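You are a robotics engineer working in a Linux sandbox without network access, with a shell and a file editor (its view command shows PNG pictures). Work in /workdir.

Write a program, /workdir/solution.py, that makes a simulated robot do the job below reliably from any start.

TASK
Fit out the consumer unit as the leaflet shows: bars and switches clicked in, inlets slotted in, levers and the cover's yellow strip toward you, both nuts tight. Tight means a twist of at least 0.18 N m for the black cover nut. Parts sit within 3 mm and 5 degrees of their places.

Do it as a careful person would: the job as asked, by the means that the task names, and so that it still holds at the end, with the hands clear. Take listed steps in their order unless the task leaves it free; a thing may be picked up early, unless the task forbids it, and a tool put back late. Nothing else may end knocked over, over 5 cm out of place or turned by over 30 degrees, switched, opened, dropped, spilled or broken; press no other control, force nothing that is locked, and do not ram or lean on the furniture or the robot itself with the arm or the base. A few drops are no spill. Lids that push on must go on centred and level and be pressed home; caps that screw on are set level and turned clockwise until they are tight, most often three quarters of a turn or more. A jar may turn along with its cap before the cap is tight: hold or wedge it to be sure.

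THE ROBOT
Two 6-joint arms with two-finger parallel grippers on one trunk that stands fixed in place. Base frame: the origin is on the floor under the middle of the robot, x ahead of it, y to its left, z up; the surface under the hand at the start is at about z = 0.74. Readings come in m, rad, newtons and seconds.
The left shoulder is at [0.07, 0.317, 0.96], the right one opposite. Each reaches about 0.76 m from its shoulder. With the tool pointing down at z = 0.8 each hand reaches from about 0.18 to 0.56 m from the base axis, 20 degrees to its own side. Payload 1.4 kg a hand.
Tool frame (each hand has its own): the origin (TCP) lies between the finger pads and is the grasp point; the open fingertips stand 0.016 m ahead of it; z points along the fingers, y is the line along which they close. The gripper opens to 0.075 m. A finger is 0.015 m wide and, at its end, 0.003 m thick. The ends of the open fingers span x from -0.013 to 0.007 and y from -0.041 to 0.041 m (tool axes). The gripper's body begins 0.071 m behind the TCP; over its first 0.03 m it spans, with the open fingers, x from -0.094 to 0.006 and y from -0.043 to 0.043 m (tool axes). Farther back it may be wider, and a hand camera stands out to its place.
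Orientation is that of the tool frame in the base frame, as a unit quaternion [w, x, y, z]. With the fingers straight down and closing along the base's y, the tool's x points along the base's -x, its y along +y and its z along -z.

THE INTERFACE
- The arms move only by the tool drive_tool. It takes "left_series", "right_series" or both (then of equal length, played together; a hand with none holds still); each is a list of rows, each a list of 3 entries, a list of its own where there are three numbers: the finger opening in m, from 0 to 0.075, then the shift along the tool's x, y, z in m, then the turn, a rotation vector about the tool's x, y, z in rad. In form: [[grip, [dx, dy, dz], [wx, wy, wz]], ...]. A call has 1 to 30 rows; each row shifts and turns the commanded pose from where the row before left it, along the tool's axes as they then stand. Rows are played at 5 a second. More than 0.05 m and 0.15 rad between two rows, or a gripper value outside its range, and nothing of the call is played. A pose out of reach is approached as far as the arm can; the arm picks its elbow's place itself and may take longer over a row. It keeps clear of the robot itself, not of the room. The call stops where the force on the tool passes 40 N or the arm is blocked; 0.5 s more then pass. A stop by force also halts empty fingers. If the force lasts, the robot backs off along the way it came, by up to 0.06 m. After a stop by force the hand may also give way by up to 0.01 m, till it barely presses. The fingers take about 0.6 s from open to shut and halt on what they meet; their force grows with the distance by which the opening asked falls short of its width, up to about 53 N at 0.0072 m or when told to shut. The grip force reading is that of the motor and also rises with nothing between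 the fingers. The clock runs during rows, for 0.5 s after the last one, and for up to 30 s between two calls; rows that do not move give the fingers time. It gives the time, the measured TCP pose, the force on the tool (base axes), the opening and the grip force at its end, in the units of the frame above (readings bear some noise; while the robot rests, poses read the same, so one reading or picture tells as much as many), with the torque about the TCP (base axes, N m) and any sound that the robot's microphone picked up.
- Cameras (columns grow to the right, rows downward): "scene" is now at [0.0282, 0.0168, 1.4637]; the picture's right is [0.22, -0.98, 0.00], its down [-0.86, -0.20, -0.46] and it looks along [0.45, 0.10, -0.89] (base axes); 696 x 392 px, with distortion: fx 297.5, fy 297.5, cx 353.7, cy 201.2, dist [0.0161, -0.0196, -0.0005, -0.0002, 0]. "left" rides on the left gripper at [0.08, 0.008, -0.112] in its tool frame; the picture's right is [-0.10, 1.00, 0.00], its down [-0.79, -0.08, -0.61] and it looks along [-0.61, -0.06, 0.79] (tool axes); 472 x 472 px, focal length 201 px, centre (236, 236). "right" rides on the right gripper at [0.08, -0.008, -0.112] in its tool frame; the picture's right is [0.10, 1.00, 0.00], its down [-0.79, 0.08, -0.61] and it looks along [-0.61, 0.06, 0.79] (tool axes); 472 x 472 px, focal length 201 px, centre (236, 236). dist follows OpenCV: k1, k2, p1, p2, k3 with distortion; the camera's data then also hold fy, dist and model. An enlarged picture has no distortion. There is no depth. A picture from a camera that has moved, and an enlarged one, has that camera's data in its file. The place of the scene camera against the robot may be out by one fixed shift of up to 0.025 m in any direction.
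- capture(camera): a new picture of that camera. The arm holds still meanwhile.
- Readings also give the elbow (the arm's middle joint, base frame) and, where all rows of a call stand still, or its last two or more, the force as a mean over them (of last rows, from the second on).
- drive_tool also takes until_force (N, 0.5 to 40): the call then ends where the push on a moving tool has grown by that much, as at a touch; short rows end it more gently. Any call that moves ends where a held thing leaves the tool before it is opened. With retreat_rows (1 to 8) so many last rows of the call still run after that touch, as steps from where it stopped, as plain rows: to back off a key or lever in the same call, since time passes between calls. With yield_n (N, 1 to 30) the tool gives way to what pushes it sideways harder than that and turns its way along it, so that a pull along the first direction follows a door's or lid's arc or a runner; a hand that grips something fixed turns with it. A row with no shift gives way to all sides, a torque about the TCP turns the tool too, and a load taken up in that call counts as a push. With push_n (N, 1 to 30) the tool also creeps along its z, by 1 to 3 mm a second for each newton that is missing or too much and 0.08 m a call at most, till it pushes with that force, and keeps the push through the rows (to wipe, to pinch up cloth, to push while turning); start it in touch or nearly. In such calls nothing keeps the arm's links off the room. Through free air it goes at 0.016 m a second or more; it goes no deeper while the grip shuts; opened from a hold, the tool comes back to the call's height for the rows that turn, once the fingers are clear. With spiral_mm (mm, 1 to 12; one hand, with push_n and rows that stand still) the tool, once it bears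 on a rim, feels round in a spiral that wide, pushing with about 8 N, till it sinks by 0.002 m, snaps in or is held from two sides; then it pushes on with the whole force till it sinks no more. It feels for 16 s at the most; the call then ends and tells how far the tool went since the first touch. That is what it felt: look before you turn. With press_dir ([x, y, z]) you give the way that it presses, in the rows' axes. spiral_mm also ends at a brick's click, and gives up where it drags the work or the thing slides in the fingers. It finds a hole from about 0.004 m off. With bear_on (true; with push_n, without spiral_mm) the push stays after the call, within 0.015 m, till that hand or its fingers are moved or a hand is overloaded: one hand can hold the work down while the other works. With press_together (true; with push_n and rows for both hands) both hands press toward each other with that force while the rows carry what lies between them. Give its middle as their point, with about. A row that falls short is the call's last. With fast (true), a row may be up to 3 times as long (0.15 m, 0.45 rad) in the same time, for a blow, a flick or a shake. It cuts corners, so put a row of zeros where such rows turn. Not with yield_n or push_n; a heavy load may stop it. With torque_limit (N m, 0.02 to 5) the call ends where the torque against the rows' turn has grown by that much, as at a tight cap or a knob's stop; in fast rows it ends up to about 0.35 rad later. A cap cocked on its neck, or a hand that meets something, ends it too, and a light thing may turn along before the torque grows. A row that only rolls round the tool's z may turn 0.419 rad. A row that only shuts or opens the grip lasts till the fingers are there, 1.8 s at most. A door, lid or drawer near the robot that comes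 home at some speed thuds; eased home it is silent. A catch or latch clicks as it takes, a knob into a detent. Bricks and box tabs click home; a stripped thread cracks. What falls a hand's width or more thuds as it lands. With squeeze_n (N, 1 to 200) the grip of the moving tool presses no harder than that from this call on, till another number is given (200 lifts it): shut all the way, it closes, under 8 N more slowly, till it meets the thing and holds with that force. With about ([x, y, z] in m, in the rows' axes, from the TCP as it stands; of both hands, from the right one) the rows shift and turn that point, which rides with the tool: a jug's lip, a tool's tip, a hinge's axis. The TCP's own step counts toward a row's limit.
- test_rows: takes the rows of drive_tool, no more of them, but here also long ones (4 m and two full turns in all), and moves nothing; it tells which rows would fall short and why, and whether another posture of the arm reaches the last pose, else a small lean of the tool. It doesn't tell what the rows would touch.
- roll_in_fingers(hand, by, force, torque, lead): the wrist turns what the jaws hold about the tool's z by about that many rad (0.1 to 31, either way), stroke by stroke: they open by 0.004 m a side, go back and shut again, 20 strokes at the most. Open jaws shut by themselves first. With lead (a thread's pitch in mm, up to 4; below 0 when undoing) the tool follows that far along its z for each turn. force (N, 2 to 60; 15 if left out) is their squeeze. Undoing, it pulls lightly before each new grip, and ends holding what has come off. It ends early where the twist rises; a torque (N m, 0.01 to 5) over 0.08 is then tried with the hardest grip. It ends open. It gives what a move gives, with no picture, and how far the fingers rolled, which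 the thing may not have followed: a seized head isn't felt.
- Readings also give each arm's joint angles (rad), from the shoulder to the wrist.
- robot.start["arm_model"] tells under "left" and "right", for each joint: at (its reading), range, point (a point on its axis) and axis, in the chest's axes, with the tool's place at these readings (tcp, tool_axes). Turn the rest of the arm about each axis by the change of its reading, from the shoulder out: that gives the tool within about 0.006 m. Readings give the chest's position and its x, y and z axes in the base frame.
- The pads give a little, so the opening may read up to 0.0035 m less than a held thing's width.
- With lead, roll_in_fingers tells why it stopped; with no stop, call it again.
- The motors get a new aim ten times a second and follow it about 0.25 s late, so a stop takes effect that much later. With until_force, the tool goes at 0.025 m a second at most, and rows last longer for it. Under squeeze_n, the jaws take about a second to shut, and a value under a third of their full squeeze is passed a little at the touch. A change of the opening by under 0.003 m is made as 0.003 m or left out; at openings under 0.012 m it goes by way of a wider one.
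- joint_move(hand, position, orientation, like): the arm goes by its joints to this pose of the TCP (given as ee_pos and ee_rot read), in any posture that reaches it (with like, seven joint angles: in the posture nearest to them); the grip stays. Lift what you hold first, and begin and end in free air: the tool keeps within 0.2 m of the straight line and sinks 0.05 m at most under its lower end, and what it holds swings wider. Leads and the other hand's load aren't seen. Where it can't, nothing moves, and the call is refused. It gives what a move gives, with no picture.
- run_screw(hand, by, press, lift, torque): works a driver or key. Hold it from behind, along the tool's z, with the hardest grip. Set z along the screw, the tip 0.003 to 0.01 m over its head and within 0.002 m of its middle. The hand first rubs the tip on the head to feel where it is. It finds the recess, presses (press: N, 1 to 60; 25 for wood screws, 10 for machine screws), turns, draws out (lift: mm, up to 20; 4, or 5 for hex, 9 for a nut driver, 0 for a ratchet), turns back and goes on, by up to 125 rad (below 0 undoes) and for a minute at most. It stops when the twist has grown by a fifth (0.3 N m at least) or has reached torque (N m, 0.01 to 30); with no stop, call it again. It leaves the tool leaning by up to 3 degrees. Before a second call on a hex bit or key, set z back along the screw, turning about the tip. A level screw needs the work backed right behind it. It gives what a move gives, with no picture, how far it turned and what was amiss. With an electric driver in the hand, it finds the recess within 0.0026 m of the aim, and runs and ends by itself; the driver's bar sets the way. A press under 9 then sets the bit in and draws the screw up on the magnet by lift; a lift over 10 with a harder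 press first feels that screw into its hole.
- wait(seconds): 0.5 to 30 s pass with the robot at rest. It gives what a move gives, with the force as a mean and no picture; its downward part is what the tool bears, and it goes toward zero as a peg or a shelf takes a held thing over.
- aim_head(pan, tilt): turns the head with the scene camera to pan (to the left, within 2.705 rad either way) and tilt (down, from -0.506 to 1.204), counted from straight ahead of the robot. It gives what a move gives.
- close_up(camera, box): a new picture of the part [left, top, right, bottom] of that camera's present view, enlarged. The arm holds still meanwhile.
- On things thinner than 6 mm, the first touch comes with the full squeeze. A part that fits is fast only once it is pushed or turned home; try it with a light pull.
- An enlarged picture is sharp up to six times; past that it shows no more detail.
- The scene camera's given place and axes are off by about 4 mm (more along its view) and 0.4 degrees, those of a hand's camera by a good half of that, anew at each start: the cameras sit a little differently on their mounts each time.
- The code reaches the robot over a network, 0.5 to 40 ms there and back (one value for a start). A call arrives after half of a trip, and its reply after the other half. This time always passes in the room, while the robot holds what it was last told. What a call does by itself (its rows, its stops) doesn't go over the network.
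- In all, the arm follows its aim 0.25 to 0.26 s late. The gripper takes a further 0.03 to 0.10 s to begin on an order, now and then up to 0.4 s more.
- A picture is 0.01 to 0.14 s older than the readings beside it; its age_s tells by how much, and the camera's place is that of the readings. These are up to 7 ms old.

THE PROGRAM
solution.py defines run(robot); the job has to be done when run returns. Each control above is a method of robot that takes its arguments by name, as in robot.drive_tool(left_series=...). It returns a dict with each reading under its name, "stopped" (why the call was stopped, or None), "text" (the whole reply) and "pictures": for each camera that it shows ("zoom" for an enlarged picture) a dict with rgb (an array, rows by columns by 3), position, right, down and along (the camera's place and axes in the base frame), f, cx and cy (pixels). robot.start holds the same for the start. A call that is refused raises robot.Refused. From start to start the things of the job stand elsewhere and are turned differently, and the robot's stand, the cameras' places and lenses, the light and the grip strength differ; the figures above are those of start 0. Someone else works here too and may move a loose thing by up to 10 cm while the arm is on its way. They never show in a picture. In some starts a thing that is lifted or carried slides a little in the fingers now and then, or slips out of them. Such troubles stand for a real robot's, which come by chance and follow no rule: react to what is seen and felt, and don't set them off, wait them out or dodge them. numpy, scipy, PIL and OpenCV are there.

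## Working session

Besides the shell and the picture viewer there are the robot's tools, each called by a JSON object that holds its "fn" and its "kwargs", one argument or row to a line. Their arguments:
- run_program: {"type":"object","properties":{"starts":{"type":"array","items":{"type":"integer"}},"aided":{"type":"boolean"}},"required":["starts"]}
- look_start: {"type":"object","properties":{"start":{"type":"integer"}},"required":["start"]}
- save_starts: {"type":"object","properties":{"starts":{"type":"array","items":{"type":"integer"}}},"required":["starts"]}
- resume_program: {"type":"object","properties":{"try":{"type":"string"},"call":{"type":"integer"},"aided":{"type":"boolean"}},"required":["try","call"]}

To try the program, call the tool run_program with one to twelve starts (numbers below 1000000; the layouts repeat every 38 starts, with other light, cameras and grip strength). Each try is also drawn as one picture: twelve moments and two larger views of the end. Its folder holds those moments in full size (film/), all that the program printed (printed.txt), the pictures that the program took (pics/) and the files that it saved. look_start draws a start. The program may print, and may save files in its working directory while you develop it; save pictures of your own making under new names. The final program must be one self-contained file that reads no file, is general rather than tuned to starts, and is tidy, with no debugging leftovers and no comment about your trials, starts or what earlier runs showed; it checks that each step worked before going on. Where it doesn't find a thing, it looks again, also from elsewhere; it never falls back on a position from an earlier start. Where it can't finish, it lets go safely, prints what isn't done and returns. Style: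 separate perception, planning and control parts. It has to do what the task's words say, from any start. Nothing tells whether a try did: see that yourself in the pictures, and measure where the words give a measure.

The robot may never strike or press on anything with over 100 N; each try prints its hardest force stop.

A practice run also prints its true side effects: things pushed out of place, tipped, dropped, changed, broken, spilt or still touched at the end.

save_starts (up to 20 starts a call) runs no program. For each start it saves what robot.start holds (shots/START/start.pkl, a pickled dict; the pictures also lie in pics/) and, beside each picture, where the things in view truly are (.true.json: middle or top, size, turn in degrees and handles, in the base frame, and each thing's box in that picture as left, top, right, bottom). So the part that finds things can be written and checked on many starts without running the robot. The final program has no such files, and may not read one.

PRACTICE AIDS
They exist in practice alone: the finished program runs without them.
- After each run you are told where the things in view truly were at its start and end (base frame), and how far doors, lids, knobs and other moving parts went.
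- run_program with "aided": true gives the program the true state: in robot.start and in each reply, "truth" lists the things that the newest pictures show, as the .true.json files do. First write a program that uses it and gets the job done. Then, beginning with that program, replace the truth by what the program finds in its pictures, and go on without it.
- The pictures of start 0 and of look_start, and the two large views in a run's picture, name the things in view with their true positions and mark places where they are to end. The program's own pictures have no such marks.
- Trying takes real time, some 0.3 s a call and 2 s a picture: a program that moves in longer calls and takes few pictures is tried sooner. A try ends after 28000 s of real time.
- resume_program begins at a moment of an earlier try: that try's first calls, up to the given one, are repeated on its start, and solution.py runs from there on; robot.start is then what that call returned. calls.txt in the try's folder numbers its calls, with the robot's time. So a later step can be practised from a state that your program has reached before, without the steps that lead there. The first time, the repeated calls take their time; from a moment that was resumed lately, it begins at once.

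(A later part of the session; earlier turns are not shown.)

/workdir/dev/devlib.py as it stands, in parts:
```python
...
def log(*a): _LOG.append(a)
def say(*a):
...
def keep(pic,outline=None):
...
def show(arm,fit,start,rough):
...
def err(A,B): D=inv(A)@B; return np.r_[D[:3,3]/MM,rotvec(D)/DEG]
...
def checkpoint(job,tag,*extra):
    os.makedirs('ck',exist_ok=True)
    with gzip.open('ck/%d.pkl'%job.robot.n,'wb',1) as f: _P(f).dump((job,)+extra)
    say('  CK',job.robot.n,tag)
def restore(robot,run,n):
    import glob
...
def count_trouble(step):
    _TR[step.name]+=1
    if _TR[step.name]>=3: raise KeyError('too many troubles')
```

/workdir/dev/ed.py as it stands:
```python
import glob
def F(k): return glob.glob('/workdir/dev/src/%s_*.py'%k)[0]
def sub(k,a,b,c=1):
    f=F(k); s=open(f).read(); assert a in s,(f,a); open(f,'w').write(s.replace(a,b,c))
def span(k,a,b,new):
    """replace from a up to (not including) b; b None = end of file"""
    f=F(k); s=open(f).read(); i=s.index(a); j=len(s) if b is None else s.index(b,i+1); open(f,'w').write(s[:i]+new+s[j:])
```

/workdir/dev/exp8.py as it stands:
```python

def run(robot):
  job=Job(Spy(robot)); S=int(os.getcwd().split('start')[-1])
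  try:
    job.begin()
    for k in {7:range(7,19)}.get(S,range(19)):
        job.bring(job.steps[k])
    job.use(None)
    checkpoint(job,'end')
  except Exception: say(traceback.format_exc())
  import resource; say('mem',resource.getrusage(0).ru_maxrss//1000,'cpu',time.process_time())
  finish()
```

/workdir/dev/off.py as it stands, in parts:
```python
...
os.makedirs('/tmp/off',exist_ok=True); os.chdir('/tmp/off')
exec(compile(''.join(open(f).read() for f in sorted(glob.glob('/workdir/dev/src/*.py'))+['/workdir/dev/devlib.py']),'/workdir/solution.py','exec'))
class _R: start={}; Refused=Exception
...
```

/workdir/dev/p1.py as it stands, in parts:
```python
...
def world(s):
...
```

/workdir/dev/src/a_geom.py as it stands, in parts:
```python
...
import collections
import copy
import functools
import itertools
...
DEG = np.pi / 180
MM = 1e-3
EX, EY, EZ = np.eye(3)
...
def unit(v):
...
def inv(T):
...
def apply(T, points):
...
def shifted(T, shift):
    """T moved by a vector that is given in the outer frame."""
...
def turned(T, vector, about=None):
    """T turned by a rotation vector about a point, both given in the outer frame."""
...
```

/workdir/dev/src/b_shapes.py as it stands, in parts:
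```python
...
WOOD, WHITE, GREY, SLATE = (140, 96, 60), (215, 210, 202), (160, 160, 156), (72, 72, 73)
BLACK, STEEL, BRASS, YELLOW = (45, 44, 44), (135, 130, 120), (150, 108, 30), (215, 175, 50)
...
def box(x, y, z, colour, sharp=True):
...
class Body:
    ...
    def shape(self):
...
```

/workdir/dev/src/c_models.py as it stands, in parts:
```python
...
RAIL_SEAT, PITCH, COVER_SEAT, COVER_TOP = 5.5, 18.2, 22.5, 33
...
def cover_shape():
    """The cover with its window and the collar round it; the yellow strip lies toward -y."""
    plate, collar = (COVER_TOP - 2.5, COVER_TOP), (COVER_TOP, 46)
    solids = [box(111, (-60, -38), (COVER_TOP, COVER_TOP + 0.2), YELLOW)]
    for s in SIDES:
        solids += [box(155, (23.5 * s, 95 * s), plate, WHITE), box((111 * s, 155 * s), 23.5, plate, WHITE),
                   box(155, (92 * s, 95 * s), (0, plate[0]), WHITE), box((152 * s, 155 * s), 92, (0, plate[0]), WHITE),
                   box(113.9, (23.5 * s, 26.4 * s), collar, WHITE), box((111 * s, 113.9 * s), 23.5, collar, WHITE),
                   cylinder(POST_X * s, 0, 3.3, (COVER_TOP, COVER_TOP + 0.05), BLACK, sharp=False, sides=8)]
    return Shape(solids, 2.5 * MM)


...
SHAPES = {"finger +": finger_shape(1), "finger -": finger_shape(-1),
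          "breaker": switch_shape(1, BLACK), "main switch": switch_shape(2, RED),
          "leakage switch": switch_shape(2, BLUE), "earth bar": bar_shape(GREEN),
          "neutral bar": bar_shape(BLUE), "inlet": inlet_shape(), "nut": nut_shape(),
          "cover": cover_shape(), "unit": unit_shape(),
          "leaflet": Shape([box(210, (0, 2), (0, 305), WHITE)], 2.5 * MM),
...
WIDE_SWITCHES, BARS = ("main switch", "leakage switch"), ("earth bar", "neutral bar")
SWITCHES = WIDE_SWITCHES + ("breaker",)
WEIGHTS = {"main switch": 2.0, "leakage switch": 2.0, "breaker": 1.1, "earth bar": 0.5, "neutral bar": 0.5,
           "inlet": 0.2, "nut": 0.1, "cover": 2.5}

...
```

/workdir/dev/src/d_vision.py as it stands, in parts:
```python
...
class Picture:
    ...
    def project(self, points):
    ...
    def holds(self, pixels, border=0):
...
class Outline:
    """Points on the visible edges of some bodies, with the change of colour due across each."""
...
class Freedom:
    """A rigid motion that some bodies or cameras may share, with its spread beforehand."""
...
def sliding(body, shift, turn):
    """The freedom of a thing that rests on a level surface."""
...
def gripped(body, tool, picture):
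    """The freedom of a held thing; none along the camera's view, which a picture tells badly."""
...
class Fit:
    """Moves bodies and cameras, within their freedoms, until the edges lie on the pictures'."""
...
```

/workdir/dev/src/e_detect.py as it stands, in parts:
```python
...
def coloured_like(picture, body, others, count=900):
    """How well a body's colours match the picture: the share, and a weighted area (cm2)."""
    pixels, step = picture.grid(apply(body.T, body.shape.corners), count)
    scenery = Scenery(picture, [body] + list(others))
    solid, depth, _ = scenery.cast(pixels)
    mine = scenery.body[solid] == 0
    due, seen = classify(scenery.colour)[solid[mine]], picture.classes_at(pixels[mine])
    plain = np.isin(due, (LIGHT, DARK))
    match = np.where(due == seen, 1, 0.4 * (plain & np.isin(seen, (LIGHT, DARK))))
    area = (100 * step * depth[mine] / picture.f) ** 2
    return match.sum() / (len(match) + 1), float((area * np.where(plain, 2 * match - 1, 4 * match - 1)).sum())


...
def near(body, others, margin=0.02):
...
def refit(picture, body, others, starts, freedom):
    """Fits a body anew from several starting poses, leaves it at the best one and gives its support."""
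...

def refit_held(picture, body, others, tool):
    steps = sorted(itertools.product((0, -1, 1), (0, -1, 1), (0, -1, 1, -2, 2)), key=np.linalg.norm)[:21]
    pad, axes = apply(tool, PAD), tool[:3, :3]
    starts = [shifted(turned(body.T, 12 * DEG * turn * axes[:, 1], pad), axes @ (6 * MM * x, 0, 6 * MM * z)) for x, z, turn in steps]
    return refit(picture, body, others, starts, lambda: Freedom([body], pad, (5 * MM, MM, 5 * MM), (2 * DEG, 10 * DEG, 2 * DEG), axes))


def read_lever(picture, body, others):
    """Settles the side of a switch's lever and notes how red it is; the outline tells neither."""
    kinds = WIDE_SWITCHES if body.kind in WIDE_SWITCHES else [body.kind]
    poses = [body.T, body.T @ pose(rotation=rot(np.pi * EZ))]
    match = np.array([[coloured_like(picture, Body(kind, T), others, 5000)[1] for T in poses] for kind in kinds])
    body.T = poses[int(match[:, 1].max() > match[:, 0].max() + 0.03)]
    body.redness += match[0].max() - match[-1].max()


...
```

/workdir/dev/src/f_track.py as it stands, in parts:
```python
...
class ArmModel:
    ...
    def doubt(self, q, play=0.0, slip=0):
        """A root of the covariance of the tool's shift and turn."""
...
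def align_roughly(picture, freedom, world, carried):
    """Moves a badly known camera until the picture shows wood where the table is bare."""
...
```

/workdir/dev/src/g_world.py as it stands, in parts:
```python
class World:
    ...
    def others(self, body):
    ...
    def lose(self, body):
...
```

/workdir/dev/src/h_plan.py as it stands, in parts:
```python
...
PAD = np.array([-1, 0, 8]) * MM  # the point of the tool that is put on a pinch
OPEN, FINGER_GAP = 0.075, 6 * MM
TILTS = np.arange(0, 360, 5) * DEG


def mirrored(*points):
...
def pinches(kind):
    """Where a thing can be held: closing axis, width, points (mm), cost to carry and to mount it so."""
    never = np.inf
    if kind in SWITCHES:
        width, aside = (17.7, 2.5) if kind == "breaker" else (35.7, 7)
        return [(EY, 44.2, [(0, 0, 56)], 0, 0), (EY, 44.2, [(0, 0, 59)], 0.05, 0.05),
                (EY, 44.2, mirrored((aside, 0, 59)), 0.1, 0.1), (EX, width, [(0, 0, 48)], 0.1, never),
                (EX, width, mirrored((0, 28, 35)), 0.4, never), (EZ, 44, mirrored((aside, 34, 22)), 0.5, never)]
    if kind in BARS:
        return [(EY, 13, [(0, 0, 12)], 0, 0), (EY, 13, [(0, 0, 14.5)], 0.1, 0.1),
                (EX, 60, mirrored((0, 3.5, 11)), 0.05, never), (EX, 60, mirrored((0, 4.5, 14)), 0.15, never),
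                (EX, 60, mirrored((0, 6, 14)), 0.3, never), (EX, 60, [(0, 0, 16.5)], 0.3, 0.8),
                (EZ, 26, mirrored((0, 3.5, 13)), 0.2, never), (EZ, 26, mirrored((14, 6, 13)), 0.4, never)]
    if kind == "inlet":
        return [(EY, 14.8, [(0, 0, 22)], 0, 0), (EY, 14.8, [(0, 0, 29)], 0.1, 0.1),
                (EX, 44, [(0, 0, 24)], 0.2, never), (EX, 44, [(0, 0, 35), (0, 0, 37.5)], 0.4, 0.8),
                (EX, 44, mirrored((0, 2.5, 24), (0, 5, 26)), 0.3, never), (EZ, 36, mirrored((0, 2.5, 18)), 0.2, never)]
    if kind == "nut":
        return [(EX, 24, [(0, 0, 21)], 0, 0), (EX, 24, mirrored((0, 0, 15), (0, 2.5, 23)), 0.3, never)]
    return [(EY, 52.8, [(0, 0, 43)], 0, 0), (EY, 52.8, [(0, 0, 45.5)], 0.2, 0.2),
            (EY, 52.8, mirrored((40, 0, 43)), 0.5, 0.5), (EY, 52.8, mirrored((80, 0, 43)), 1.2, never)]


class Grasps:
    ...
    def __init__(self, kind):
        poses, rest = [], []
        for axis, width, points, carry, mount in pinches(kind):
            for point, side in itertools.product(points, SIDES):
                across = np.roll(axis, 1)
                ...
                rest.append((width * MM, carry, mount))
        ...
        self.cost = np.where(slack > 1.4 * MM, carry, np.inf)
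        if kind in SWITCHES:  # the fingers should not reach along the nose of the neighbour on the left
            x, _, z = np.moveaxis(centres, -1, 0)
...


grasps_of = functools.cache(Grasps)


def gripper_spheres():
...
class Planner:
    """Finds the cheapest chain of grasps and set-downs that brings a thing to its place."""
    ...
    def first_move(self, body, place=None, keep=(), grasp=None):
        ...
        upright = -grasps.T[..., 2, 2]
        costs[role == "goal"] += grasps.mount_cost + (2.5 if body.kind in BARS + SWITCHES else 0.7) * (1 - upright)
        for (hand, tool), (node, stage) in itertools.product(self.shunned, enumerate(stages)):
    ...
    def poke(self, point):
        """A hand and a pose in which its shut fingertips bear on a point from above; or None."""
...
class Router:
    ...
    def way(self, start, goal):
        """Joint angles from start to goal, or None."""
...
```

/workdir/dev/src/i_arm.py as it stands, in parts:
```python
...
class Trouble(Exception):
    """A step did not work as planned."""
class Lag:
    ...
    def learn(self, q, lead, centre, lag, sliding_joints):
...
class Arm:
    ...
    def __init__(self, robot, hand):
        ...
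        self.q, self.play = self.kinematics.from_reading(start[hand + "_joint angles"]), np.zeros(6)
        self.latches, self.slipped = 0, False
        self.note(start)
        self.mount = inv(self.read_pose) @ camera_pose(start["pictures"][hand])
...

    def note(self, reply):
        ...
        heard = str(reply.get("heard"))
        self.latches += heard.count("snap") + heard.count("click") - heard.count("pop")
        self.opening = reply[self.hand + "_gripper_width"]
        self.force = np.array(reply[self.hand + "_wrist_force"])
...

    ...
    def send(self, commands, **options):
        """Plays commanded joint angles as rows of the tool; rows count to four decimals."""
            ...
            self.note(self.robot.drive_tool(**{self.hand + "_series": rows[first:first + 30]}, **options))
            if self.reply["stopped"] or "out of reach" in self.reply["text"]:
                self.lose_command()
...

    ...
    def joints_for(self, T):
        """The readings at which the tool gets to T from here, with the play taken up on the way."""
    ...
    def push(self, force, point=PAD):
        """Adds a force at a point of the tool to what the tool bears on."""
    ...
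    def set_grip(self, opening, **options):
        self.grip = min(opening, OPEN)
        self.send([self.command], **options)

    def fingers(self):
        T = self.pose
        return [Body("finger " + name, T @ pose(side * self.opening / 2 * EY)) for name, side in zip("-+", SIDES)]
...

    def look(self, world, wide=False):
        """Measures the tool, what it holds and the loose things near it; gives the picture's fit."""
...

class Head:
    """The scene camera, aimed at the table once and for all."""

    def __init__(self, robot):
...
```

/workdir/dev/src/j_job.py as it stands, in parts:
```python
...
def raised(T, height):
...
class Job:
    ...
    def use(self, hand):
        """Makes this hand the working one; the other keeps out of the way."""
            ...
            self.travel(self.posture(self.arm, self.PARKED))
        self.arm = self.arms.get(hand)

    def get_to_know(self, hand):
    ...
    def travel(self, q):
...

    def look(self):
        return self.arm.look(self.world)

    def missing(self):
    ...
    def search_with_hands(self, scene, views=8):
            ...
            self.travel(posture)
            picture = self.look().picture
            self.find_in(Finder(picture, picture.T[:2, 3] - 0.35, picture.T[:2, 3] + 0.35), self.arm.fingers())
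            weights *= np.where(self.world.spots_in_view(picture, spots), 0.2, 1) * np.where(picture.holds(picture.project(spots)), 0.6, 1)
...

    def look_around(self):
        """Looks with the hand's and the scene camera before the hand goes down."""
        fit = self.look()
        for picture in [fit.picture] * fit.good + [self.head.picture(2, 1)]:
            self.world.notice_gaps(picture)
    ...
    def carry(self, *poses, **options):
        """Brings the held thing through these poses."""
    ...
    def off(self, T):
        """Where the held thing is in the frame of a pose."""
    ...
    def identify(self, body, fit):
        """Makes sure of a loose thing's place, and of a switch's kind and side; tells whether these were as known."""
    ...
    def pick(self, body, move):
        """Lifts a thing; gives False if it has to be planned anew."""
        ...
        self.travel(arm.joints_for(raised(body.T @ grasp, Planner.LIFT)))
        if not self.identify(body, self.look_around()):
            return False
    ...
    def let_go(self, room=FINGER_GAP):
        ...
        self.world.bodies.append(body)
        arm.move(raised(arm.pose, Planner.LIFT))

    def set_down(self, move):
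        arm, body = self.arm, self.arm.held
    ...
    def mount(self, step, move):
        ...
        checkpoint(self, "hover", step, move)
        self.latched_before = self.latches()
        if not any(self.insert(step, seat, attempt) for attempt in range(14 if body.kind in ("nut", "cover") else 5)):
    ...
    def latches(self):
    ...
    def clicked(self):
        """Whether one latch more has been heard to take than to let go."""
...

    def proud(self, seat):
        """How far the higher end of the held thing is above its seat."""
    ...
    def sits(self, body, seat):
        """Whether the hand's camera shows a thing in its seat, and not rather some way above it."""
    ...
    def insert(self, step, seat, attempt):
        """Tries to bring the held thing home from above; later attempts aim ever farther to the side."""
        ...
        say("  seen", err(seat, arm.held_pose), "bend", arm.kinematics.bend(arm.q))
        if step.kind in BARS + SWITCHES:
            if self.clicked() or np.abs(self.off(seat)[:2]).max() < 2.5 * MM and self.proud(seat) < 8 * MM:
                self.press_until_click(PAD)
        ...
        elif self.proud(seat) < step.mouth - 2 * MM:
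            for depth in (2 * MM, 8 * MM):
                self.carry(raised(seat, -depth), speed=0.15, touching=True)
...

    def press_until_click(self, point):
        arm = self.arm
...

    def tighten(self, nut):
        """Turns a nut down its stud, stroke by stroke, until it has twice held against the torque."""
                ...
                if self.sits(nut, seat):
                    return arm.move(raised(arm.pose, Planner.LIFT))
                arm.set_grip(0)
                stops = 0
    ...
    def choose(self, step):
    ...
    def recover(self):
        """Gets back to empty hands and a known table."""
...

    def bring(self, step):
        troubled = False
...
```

```bash
cd /workdir/dev && cp -r src src_s6 && cat > /tmp/e1.py <<'EOF'
import sys; sys.path.insert(0,'/workdir/dev')
from ed import *
# 1 finger overlap
span('h','''        if kind in SWITCHES:  # the fingers''','''

grasps_of''','''        if kind in SWITCHES and kind != "main switch":  # the fingers should not rub the nose of the neighbour on the left
            x, _, z = np.moveaxis(FINGER_OUTLINE @ np.swapaxes(self.T[..., :3, :3], -1, -2) + self.T[..., None, :3, 3], -1, 0)
            beyond = np.where(z < 66 * MM, -x - SHAPES[kind].high[0], -MM).max(-1) / MM
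            self.mount_cost = self.mount_cost + 0.15 * (beyond + 1) + 0.6 * np.maximum(beyond - 4, 0)
''')
sub('h','''TILTS = np.arange(0, 360, 5) * DEG
''','''TILTS = np.arange(0, 360, 5) * DEG
FINGER_OUTLINE = np.vstack([np.linspace((tip, 0, 16), (root, 0, -34), 51) for tip, root in ((6.5, 6.5), (-5, -54))]) * MM
''')
sub('h','''                (EY, 44.2, mirrored((aside, 0, 59)), 0.1, 0.1), (EX, width''','''                (EY, 44.2, mirrored((aside, 0, 59)), 0.1, 0.1), (EY, 44.2, [(aside + 2.5, 0, 59)], 0.15, 0.15),
                (EY, 44.2, [(aside + 2.5, 0, 62)], 0.25, 0.25), (EX, width''')
# 6 cover
sub('c','''    solids = [box(111, (-60, -38), (COVER_TOP, COVER_TOP + 0.2), YELLOW)]
''','''    solids = [box(111, (-60, -38), (COVER_TOP, COVER_TOP + 0.2), YELLOW), box(155, (-95, -92), (0, plate[0]), WHITE)]
''')
sub('c','''box(155, (92 * s, 95 * s), (0, plate[0]), WHITE), ''','''box((112 * s, 155 * s), (92, 95), (0, plate[0]), WHITE), ''')
# 7 colour share
sub('e','''    mine = scenery.body[solid] == 0
''','''    mine = (scenery.body[solid] == 0) & (scenery.colour[solid] != BRASS).any(1)  # brass may look like wood
''')
# 4 refit_held
span('e','def refit_held(','def read_lever','''def refit_held(picture, body, others, tool):
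    steps = sorted(itertools.product((0, -1, 1, -2), (0, -1, 1, -2, 2), (0, -1, 1)), key=np.linalg.norm)[:22]
    pad, axes = apply(tool, PAD), tool[:3, :3]
    starts = [shifted(turned(body.T, 12 * DEG * (swing * axes[:, 1] + skew * EZ), pad), 6 * MM * rise * EZ) for rise, swing, skew in steps]
    return refit(picture, body, others, starts, lambda: Freedom([body], pad, (3 * MM, MM, 3 * MM), 6 * DEG, axes))


''')
# 5, 8 look
span('i','    def look(self, world, wide=False):','''

class Head''','''    def look(self, world, target=None, wide=False):
        """Measures the tool, what it holds and a loose target; gives the picture's fit."""
        picture, start = self.picture(wide), self.pose
        seen = [body for body in world.bodies if body.kind != "leaflet"
                and np.linalg.norm(body.middle - start[:3, 3]) < body.shape.radius + (0.5 if wide else 0.3)
                and picture.holds(picture.project(apply(body.T, body.shape.points))).sum() > 30] or [world.unit]
        rest = [body for body in world.others(None) if body not in seen]
        held, before = [self.held] * bool(self.held), [body.T for body in seen]
        for attempt in range(3):
            root = self.model.doubt(self.q, self.play, attempt)
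            picture.T, fingers = start @ self.mount, self.fingers()
            own = Freedom([picture] + fingers + held, start[:3, 3], basis=root)
            freedoms = [own] + [sliding(body, 2 * MM, min(2 * DEG, 2 * MM / body.shape.radius)) for body in seen if not body.fixed]
            for body in held:
                body.T = start @ self.hold
                freedoms.append(gripped(body, start, picture))
            if np.linalg.norm(root[:3]) > 4 * MM:
                align_roughly(picture, own, world, fingers + held)
            fit = Fit([picture], seen + held, freedoms, fingers + rest, (12, 6, 3))
            share, count = fit.support(*seen)
            fit.picture, fit.good, fit.bad = picture, share > 0.5, share <= 0.5 and count > 150
            for body, T in zip(seen, before):
                body.T = body.T if body is target and fit.good else T
            if fit.good:
                log("look", self.hand, self.q, self.play, start, picture.T @ inv(self.mount), root, np.linalg.inv(fit.information)[:6, :6], self.held and self.held.kind, self.force)
                self.model.learn(self.q, self.play, picture.T @ inv(self.mount), np.linalg.inv(fit.information)[:6, :6], attempt)
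            if fit.good or count < 40:
                break
        if self.held:
            self._follow_held(fit, fingers + seen)
        show(self, fit, start, attempt)
        if not fit.good:
            picture.T = start @ self.mount
        return fit

    def _follow_held(self, fit, others):
        """Notes how the held thing now lies in the fingers; it is searched for if it seems to have slid."""
        body, tool = self.held, fit.picture.T @ inv(self.mount)
        hold, support = inv(tool) @ body.T, fit.support(body)[0]
        slid = np.linalg.norm(apply(hold @ inv(self.hold), PAD) - PAD) > 2.5 * MM
        if support > 0.45:
            self.hold = hold
        if slid or support < 0.6:
            better = refit_held(fit.picture, body, others, tool)
            say("  refit", support, better, slid, err(self.hold, inv(tool) @ body.T))
            if better > max(0.55, support + (0.03 if slid else 0.15)):
                self.hold = inv(tool) @ body.T
''')
# 2 snaps, 9 set_grip
sub('i','''        self.latches, self.slipped = 0, False
''','''        self.snaps, self.pops, self.slipped = 0, 0, False
''')
sub('i','''        self.latches += heard.count("snap") + heard.count("click") - heard.count("pop")
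''','''        self.snaps += heard.count("snap") + heard.count("click")
        self.pops += heard.count("pop")
''')
sub('i','''            if self.reply["stopped"] or "out of reach" in self.reply["text"]:''','''            if self.reply["stopped"] or "out of reach" in self.reply["text"] and len(commands) > 1:''')
EOF
python3 /tmp/e1.py; grep -h "!!" ../runs/03[01]*/log.txt | sed 's/^ *[0-9]* *!! [0-9]* //' | sed 's/[0-9.]\+/N/g' | cut -c1-330 | sort | uniq -c | sort -rn | head -40; free -m
```

```text
     35 drive_tool heard: snap ['heard']
      2 drive_tool stopped in row N (right hand): the torque grew by the amount asked; the commanded pose is now the measured one []
      2 drive_tool stopped in row N (left hand): the torque grew by the amount asked; the commanded pose is now the measured one []
      2 drive_tool left hand out of reach, approached as far as the arm can: row N (row N: the arm can't take that pose from this posture; short by N m and N rad) ['left hand out of reach, approached as far as the arm can']
      2 drive_tool heard: pop ['heard']
      1 drive_tool heard: snap, pop ['heard']
               total        used        free      shared  buff/cache   available
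Mem:            3984         330        3682          13         191        3653
Swap:              0           0           0
```

```bash
cd /workdir/dev && head -30 src/a_geom.py && cat > /tmp/e2.py <<'EOF'
import sys; sys.path.insert(0,'/workdir/dev')
from ed import *
sub('i',''' in self.reply["text"] and len(commands) > 1:''',''' in self.reply["text"]:''')
sub('i','''        self.grip = min(opening, OPEN)
        self.send([self.command], **options)
''','''        self.grip = min(opening, OPEN)
        for _ in range(2):
            with contextlib.suppress(Trouble):
                return self.send([self.command], **options)
''')
sub('a','import copy\n','import contextlib\nimport copy\n')
sub('j','''    def look(self):
        return self.arm.look(self.world)
''','''    def look(self, target=None):
        return self.arm.look(self.world, target)
''')
sub('j','''    def look_around(self):
        """Looks with the hand's and the scene camera before the hand goes down."""
        fit = self.look()
''','''    def look_around(self, target=None):
        """Looks with the hand's and the scene camera before the hand goes down."""
        fit = self.look(target)
''')
sub('j','''        if not fit.good:
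            self.planner.shunned''','''        if fit.bad:
            self.planner.shunned''')
sub('j','self.identify(body, self.look_around())','self.identify(body, self.look_around(body))')
sub('j','''        self.look()
        say("  at",''','''        self.look(body)
        say("  at",''')
sub('j','''        fit = self.look()
        say("  rests"''','''        fit = self.look(body)
        say("  rests"''')
span('j','''        self.latched_before = self.latches()''','''    def proud(''','''        if not any(self.insert(step, seat, attempt) for attempt in range(14 if body.kind in ("nut", "cover") else 6)):
            self.planner.shunned.append((arm.hand, move.place))
            raise Trouble("the %s does not go into its place" % body.kind)
        self.let_go(FINGER_GAP + 0.06 * abs(seat[2, 1]))
        body.T, body.fixed = self.world.unit.T @ step.place, True
        if not self.sits(body, body.T) or body.kind in LATCHING and not self.close_latches():
            self.count_as_loose(body)
            raise Trouble("the %s has not stayed in its place" % body.kind)

    def count_as_loose(self, body):
        """Finds out how a part lies that is not in its seat."""
        body.fixed = False
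        picture = self.look().picture
        support = refit_tumbled(picture, body, near(body, self.world.bodies) + self.arm.fingers())
        say("  tumbled", support, err(self.world.unit.T, body.T), keep(picture, Outline(picture, [body], self.world.others(body))))
        if support < 0.55:
            self.world.lose(body)

    def snaps(self):
        return sum(arm.snaps for arm in self.arms.values())

    def close_latches(self):
        """Presses on the last parts until as many latches have been heard to take as there are parts."""
        parts = [body for body in self.world.bodies if body.fixed and body.kind in LATCHING]

        def lacking():
            return len(parts) - self.snaps() + sum(arm.pops for arm in self.arms.values())

        for part in parts[:-5:-1]:
            if lacking() > 0:
                self.press_home(part)
        say("  latches lacking", lacking())
        return lacking() <= 0

    def press_home(self, body):
        """Presses on a part with the shut fingers, clear of its lever and button."""
        spot = (0, 0, 26) if body.kind in BARS else (-5 * (body.kind == "leakage switch"), 9, 66)
        plan = self.planner.poke(apply(body.T, np.array(spot) * MM))
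        if plan:
            hand, tool = plan
            self.use(hand)
            self.arm.grip, snaps = 0, self.snaps()
            self.travel(self.arm.joints_for(raised(tool, 0.04)))
            self.look()
            say("  poke", hand, 'tilt %.0f' % (np.arccos(-tool[2, 2]) / DEG))
            self.arm.move(raised(tool, 0.015), tool, touching=True)
            self.press_until_snap(snaps, 2 * PAD)
            self.arm.move(raised(tool, 0.04))

''')
sub('j','''        arm = self.arm
        aim = shifted(''','''        arm, snaps = self.arm, self.snaps()
        aim = shifted(''')
span('j','''        if step.kind in BARS + SWITCHES:
            if self.clicked()''','''            for depth in''','''        centred = np.abs(self.off(seat)[:2]).max() < 2.7 * MM
        if step.kind in LATCHING:
            if self.snaps() > snaps or centred and self.proud(seat) < 8 * MM:
                self.press_until_snap(snaps, PAD)
                self.carry(seat, touching=True)
                if self.snaps() > snaps or seat[2, 1] > 0.02:
                    return True
        elif centred and self.proud(seat) < step.mouth - 2 * MM:
''')
span('j','''    def press_until_click(''','''    def tighten''','''    def press_until_snap(self, snaps_before, point):
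        arm = self.arm
        for k in range(8):
            if self.snaps() > snaps_before or np.linalg.norm(arm.force) > 32:
                break
            arm.push(-5 * EZ, point)
        say("  pressed", 5 * k, arm.force, self.snaps() > snaps_before)

''')
sub('j','''                    return arm.move(raised(arm.pose, Planner.LIFT))
''','''                    arm.move(raised(arm.pose, Planner.LIFT))
                    return True
''')
span('j','''    def bring(self, step):''',None,'''    def advance(self, step):
        """Makes the next move for a step; gives the part once it is in its place."""
        checkpoint(self, "move", step)
        body, move = self.choose(step)
        say(step.name, "call", self.robot.n, body.kind, body.middle / MM, move.hand, move.cost, "final" * int(move.final), 'tilt %.0f' % (np.arccos(-move.pick[2, 2]) / DEG), move.width / MM, 'skew %.0f lean %.0f' % (self.planner.skew / DEG, move.target[2, 1] / DEG * move.final))
        if self.pick(body, move):
            if move.final:
                self.mount(step, move)
                return body
            self.set_down(move)

    def persist(self, action, subject):
        """Repeats an action until it gives a result, and recovers from what goes wrong on the way."""
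        reason, troubled = "it takes too many moves", False
        for _ in range(14):
            try:
                if troubled:
                    self.recover()
                    troubled = False
                if result := action(subject):
                    return result
            except Trouble as trouble:
                say("TROUBLE", trouble); count_trouble(subject)
                reason, troubled = str(trouble), True
        raise Trouble(reason)

    def do(self, step):
        part = self.persist(self.advance, step)
        if step.kind == "nut":
            self.persist(self.tighten, part)
''')
sub('j','BARS + SWITCHES','LATCHING',9)
sub('h','BARS + SWITCHES','LATCHING',9)
sub('c','''SWITCHES = WIDE_SWITCHES + ("breaker",)
''','''SWITCHES = WIDE_SWITCHES + ("breaker",)
LATCHING = BARS + SWITCHES
''')
sub('e','def read_lever','''def refit_tumbled(picture, body, others):
    """Fits a thing that may lean on others, from ever more distant starting poses."""
    random = np.random.default_rng(0)
    starts = [shifted(turned(body.T, random.normal(0, 0.25 * s, 3), body.middle), random.normal((0, 0, 0.008 * s), 0.008 * s))
              for s in np.linspace(0, 1, 40)]
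    return refit(picture, body, others, starts, lambda: Freedom([body], body.middle, 4 * MM, 10 * DEG))


def read_lever''')
s=open('/workdir/dev/devlib.py').read()
s=s.replace("_TR[step.name]","_TR[id(step)]").replace(">=3: raise",">=4: raise").replace("    say('  CK',job.robot.n,tag)","    say('  CK',job.robot.n,tag)\n    import ctypes; ctypes.CDLL('libc.so.6').malloc_trim(0)")
open('/workdir/dev/devlib.py','w').write(s)
s=open('/workdir/dev/exp8.py').read().replace('job.bring','job.do'); open('/workdir/dev/exp8.py','w').write(s)
EOF
python3 /tmp/e2.py && ./build.sh exp8.py; cat p1.py; cat sm.py; python3 far.py | head -40; ls data | tr '\n' ' '
```

```text
"""Fits out a consumer unit with two arms: bars, inlets, switches, cover and nuts.

The file has five parts: geometry, models of the things, perception, planning, control.
Poses are 4 x 4 matrices; lengths are in metres unless a model table says millimetres.
"""
import collections
import copy
import functools
import itertools

import cv2
import numpy as np
from scipy.spatial import ConvexHull
from scipy.spatial.transform import Rotation

# ======================================================================================
# Geometry and arm kinematics
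# ======================================================================================

DEG = np.pi / 180
MM = 1e-3
EX, EY, EZ = np.eye(3)
HANDS = ("left", "right")
TABLE_Z = 0.74


def unit(v):
    v = np.asarray(v, float)
    return v / np.maximum(np.linalg.norm(v, axis=-1, keepdims=True), 1e-12)

exec(open('/workdir/dev/off.py').read())
d=pickle.load(open('/workdir/shots/0/start.pkl','rb'))
M={h:ArmModel(Kinematics(h,d['arm_model'][h],np.array(d['chest position']))) for h in HANDS}
STEPS=leaflet_steps(); KINDS=[s.kind for s in STEPS]
def world(s):
    f=f'/workdir/data/world_{s}.pkl'
    if not os.path.exists(f):
        D=pickle.load(open(f'/workdir/data/scene_{s}.pkl','rb'))
        data=stitched([dict(p,rgb=cv2.imdecode(p['png'],1)) for t,p in D if t=='tile']); pic=Picture(data,colour_table(data['rgb']))
        pickle.dump(World(*survey(pic,KINDS),KINDS),open(f,'wb'))
    return pickle.load(open(f,'rb'))
def sim(W,M=M):
    for m in M.values(): m.values[:2]=W.trunk.T[:2,3]
    J=Job.__new__(Job); J.world=W; J.planner=Planner(W,M); out=[]
    for k,st in enumerate(STEPS):
        o=' %d:'%(k+1)
        for _ in range(8):
            try: b,m=J.choose(st)
            except Trouble as t:
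                o+='**%s%s'%(str(t)[:30],[b.middle[:2].round(2).tolist() for b in W.loose(st.kind)])
                if W.loose(st.kind): b=max(W.loose(st.kind),key=lambda b:b.middle[0]); b.T=W.unit.T@st.place; b.fixed=True
                break
            b.T=W.unit.T@st.place if m.final else m.target; b.fixed=m.final; o+='<%d>'%round(J.planner.skew/DEG)*bool(J.planner.skew)
            o+=m.hand[0].upper()+'%d'%round(np.arccos(min(1,-m.place[2,2]))/DEG)+'^%d'%round(np.arccos(min(1,m.target[2,2]))/DEG)*int(m.target[2,2]<.9999)+'x'*int(abs((inv(m.target)@m.place)[0,1])>.9 and b.kind!='nut')+'/%.1f'%m.cost if m.final else m.hand[0] if m.width else '~'
            if m.final: break
        out.append(o)
    return ''.join(out)
if __name__=='__main__':
  for s in map(int,sys.argv[1:]):
    W=world(s); t0=time.time(); o=sim(W); print(s,W.unit.T[:2,3]/MM,'%.0fs'%(time.time()-t0),o,flush=True)
# compact summary of run logs: sm.py RUNGLOB
import sys,glob,re
for d in sorted(g for a in sys.argv[1:] for g in glob.glob('/workdir/runs/%s*/log.txt'%a)):
    out=[d.split('/')[-2]]; last=None; L=open(d).read().split('\n')
    for l in L:
        m=re.match(r' *\d+ .*\(part (\d+)\) call (\d+) (.*?) \[.*\] (left|right) ',l)
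        if m:
            if m[1]!=last: out.append(' %s:'%m[1]); last=m[1]
            out.append(m[4][0].upper() if 'final' in l else m[4][0]); call=m[2]
        elif '  seen ' in l: out.append('.')
        elif ' drag ' in l: out.append('~')
        elif ' stroke ' in l: out.append('S')
        elif '  twist ' in l: out.append('!' if 'True' in l else "'")
        elif 'TROUBLE' in l: out.append('[%s@%s %s]'%(l.split()[0],call,l.split('TROUBLE')[1][1:].replace('the ','')[:75]))
        elif re.match(r'\w*(Error|Trouble|Refused)',l): out.append(' <<'+l[:100]+'>>')
        elif '!!' in l and not any(w in l for w in ('heard: snap [','torque grew','left the tool')): out.append('{'+l.split('!!')[1][:70]+'}')
    t=[l.split()[0] for l in L if re.match(r' *\d+ ',l)]
    print(''.join(out),'T',t[-1] if t else 0)
0 0.61 leaksw(0.65 0.48 z18)
1 0.59 eartba(0.65 0.23 z6)
2 0.76 leaksw(0.82 0.26 z18) 0.66 circbr(0.69 0.11 z36) 0.62 mainsw(0.68 0.31 z18) 0.58 leaksw(0.63 0.22 z36)
3 0.67 cablin(0.66 0.02 z18) 0.60 mainsw(0.65 0.40 z18) 0.60 leaksw(0.66 0.27 z36)
4 0.58 eartba(0.64 0.38 z6) 0.57 leaksw(0.61 0.46 z18)
5 0.69 leaksw(0.73 0.18 z18) 0.64 circbr(0.65 0.06 z36)
6 0.59 leaksw(0.64 0.22 z18)
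7 0.57 leaksw(0.63 0.36 z18)
8 0.68 leaksw(0.74 0.31 z18) 0.67 mainsw(0.71 0.20 z18) 0.67 circbr(0.66 0.03 z36) 0.64 leaksw(0.63 -0.03 z18)
9 0.61 circbr(0.64 0.15 z36)
10 0.68 leaksw(0.73 0.24 z18) 0.64 mainsw(0.70 0.39 z18)
11 0.67 mainsw(0.73 0.32 z18) 0.66 leaksw(0.71 0.23 z18) 0.64 cablin(0.63 0.03 z18) 0.60 circbr(0.62 0.12 z36)
12 0.67 leaksw(0.71 0.14 z18) 0.65 mainsw(0.70 0.43 z18) 0.61 leaksw(0.67 0.27 z18) 0.57 circbr(0.60 0.15 z36)
13 0.58 circbr(0.58 0.06 z36)
14 0.58 leaksw(0.63 0.45 z18) 0.57 circbr(0.60 0.12 z36)
15 0.69 mainsw(0.75 0.35 z18) 0.68 circbr(0.71 0.14 z36) 0.58 circbr(0.62 0.20 z36)
16 0.64 mainsw(0.68 0.50 z18) 0.59 leaksw(0.65 0.28 z18)
17 0.64 leaksw(0.69 0.21 z18)
18 0.66 circbr(0.69 0.14 z36) 0.65 leaksw(0.71 0.25 z18) 0.58 leaksw(0.64 0.40 z18) 0.57 fronco(0.62 -0.42 z23)
19 0.68 circbr(0.66 0.01 z36) 0.60 leaksw(0.64 0.17 z18)
20 0.67 leaksw(0.73 0.27 z18) 0.60 eartba(0.65 0.43 z6) 0.57 circbr(0.62 0.22 z36)
21 0.70 mainsw(0.76 0.37 z18) 0.64 leaksw(0.65 0.09 z18) 0.61 leaksw(0.67 0.28 z36) 0.61 circbr(0.65 0.17 z36)
22 
23 0.67 leaksw(0.73 0.27 z18) 0.63 neutba(0.69 0.39 z6)
24 0.69 leaksw(0.75 0.30 z18) 0.64 cablin(0.63 0.02 z18) 0.59 eartba(0.64 0.46 z6) 0.59 circbr(0.61 0.11 z36) 0.57 leaksw(0.62 0.24 z18)
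25 0.58 leaksw(0.64 0.42 z18)
26 0.64 mainsw(0.69 0.40 z18) 0.58 leaksw(0.64 0.27 z18) 0.58 circbr(0.60 0.11 z36)
27 
28 0.72 circbr(0.73 0.06 z36) 0.69 leaksw(0.74 0.26 z18) 0.62 cablin(0.66 0.18 z18) 0.60 eartba(0.66 0.34 z6)
29 0.67 leaksw(0.73 0.26 z18) 0.62 circbr(0.59 -0.00 z36) 0.62 cablin(0.65 -0.12 z18) 0.60 leaksw(0.63 0.14 z18)
30 0.67 leaksw(0.71 0.19 z18) 0.62 circbr(0.62 0.06 z36) 0.60 mainsw(0.65 0.35 z18)
31 0.66 cablin(0.71 -0.21 z18) 0.65 circbr(0.69 0.17 z36) 0.58 leaksw(0.63 0.25 z18) 0.56 mainsw(0.61 0.43 z18)
32 0.72 mainsw(0.77 0.20 z18) 0.66 circbr(0.66 0.03 z36) 0.63 leaksw(0.66 0.12 z36) 0.59 leaksw(0.64 0.22 z36) 0.58 circbr(0.64 0.28 z36)
33 0.61 leaksw(0.67 0.32 z36) 0.60 mainsw(0.65 0.42 z36)
34 0.62 cablin(0.61 0.02 z18) 0.58 mainsw(0.62 0.46 z18)
35 0.61 cablin(0.61 0.05 z18) 0.58 leaksw(0.64 0.30 z18)
36 0.68 leaksw(0.73 0.21 z18) 0.64 leaksw(0.62 0.00 z18) 0.57 mainsw(0.62 0.40 z18)
37 0.72 leaksw(0.78 0.28 z18) 0.62 cablin(0.67 0.21 z18) 0.59 circbr(0.61 0.10 z36)ls: cannot access 'data': No such file or directory
```

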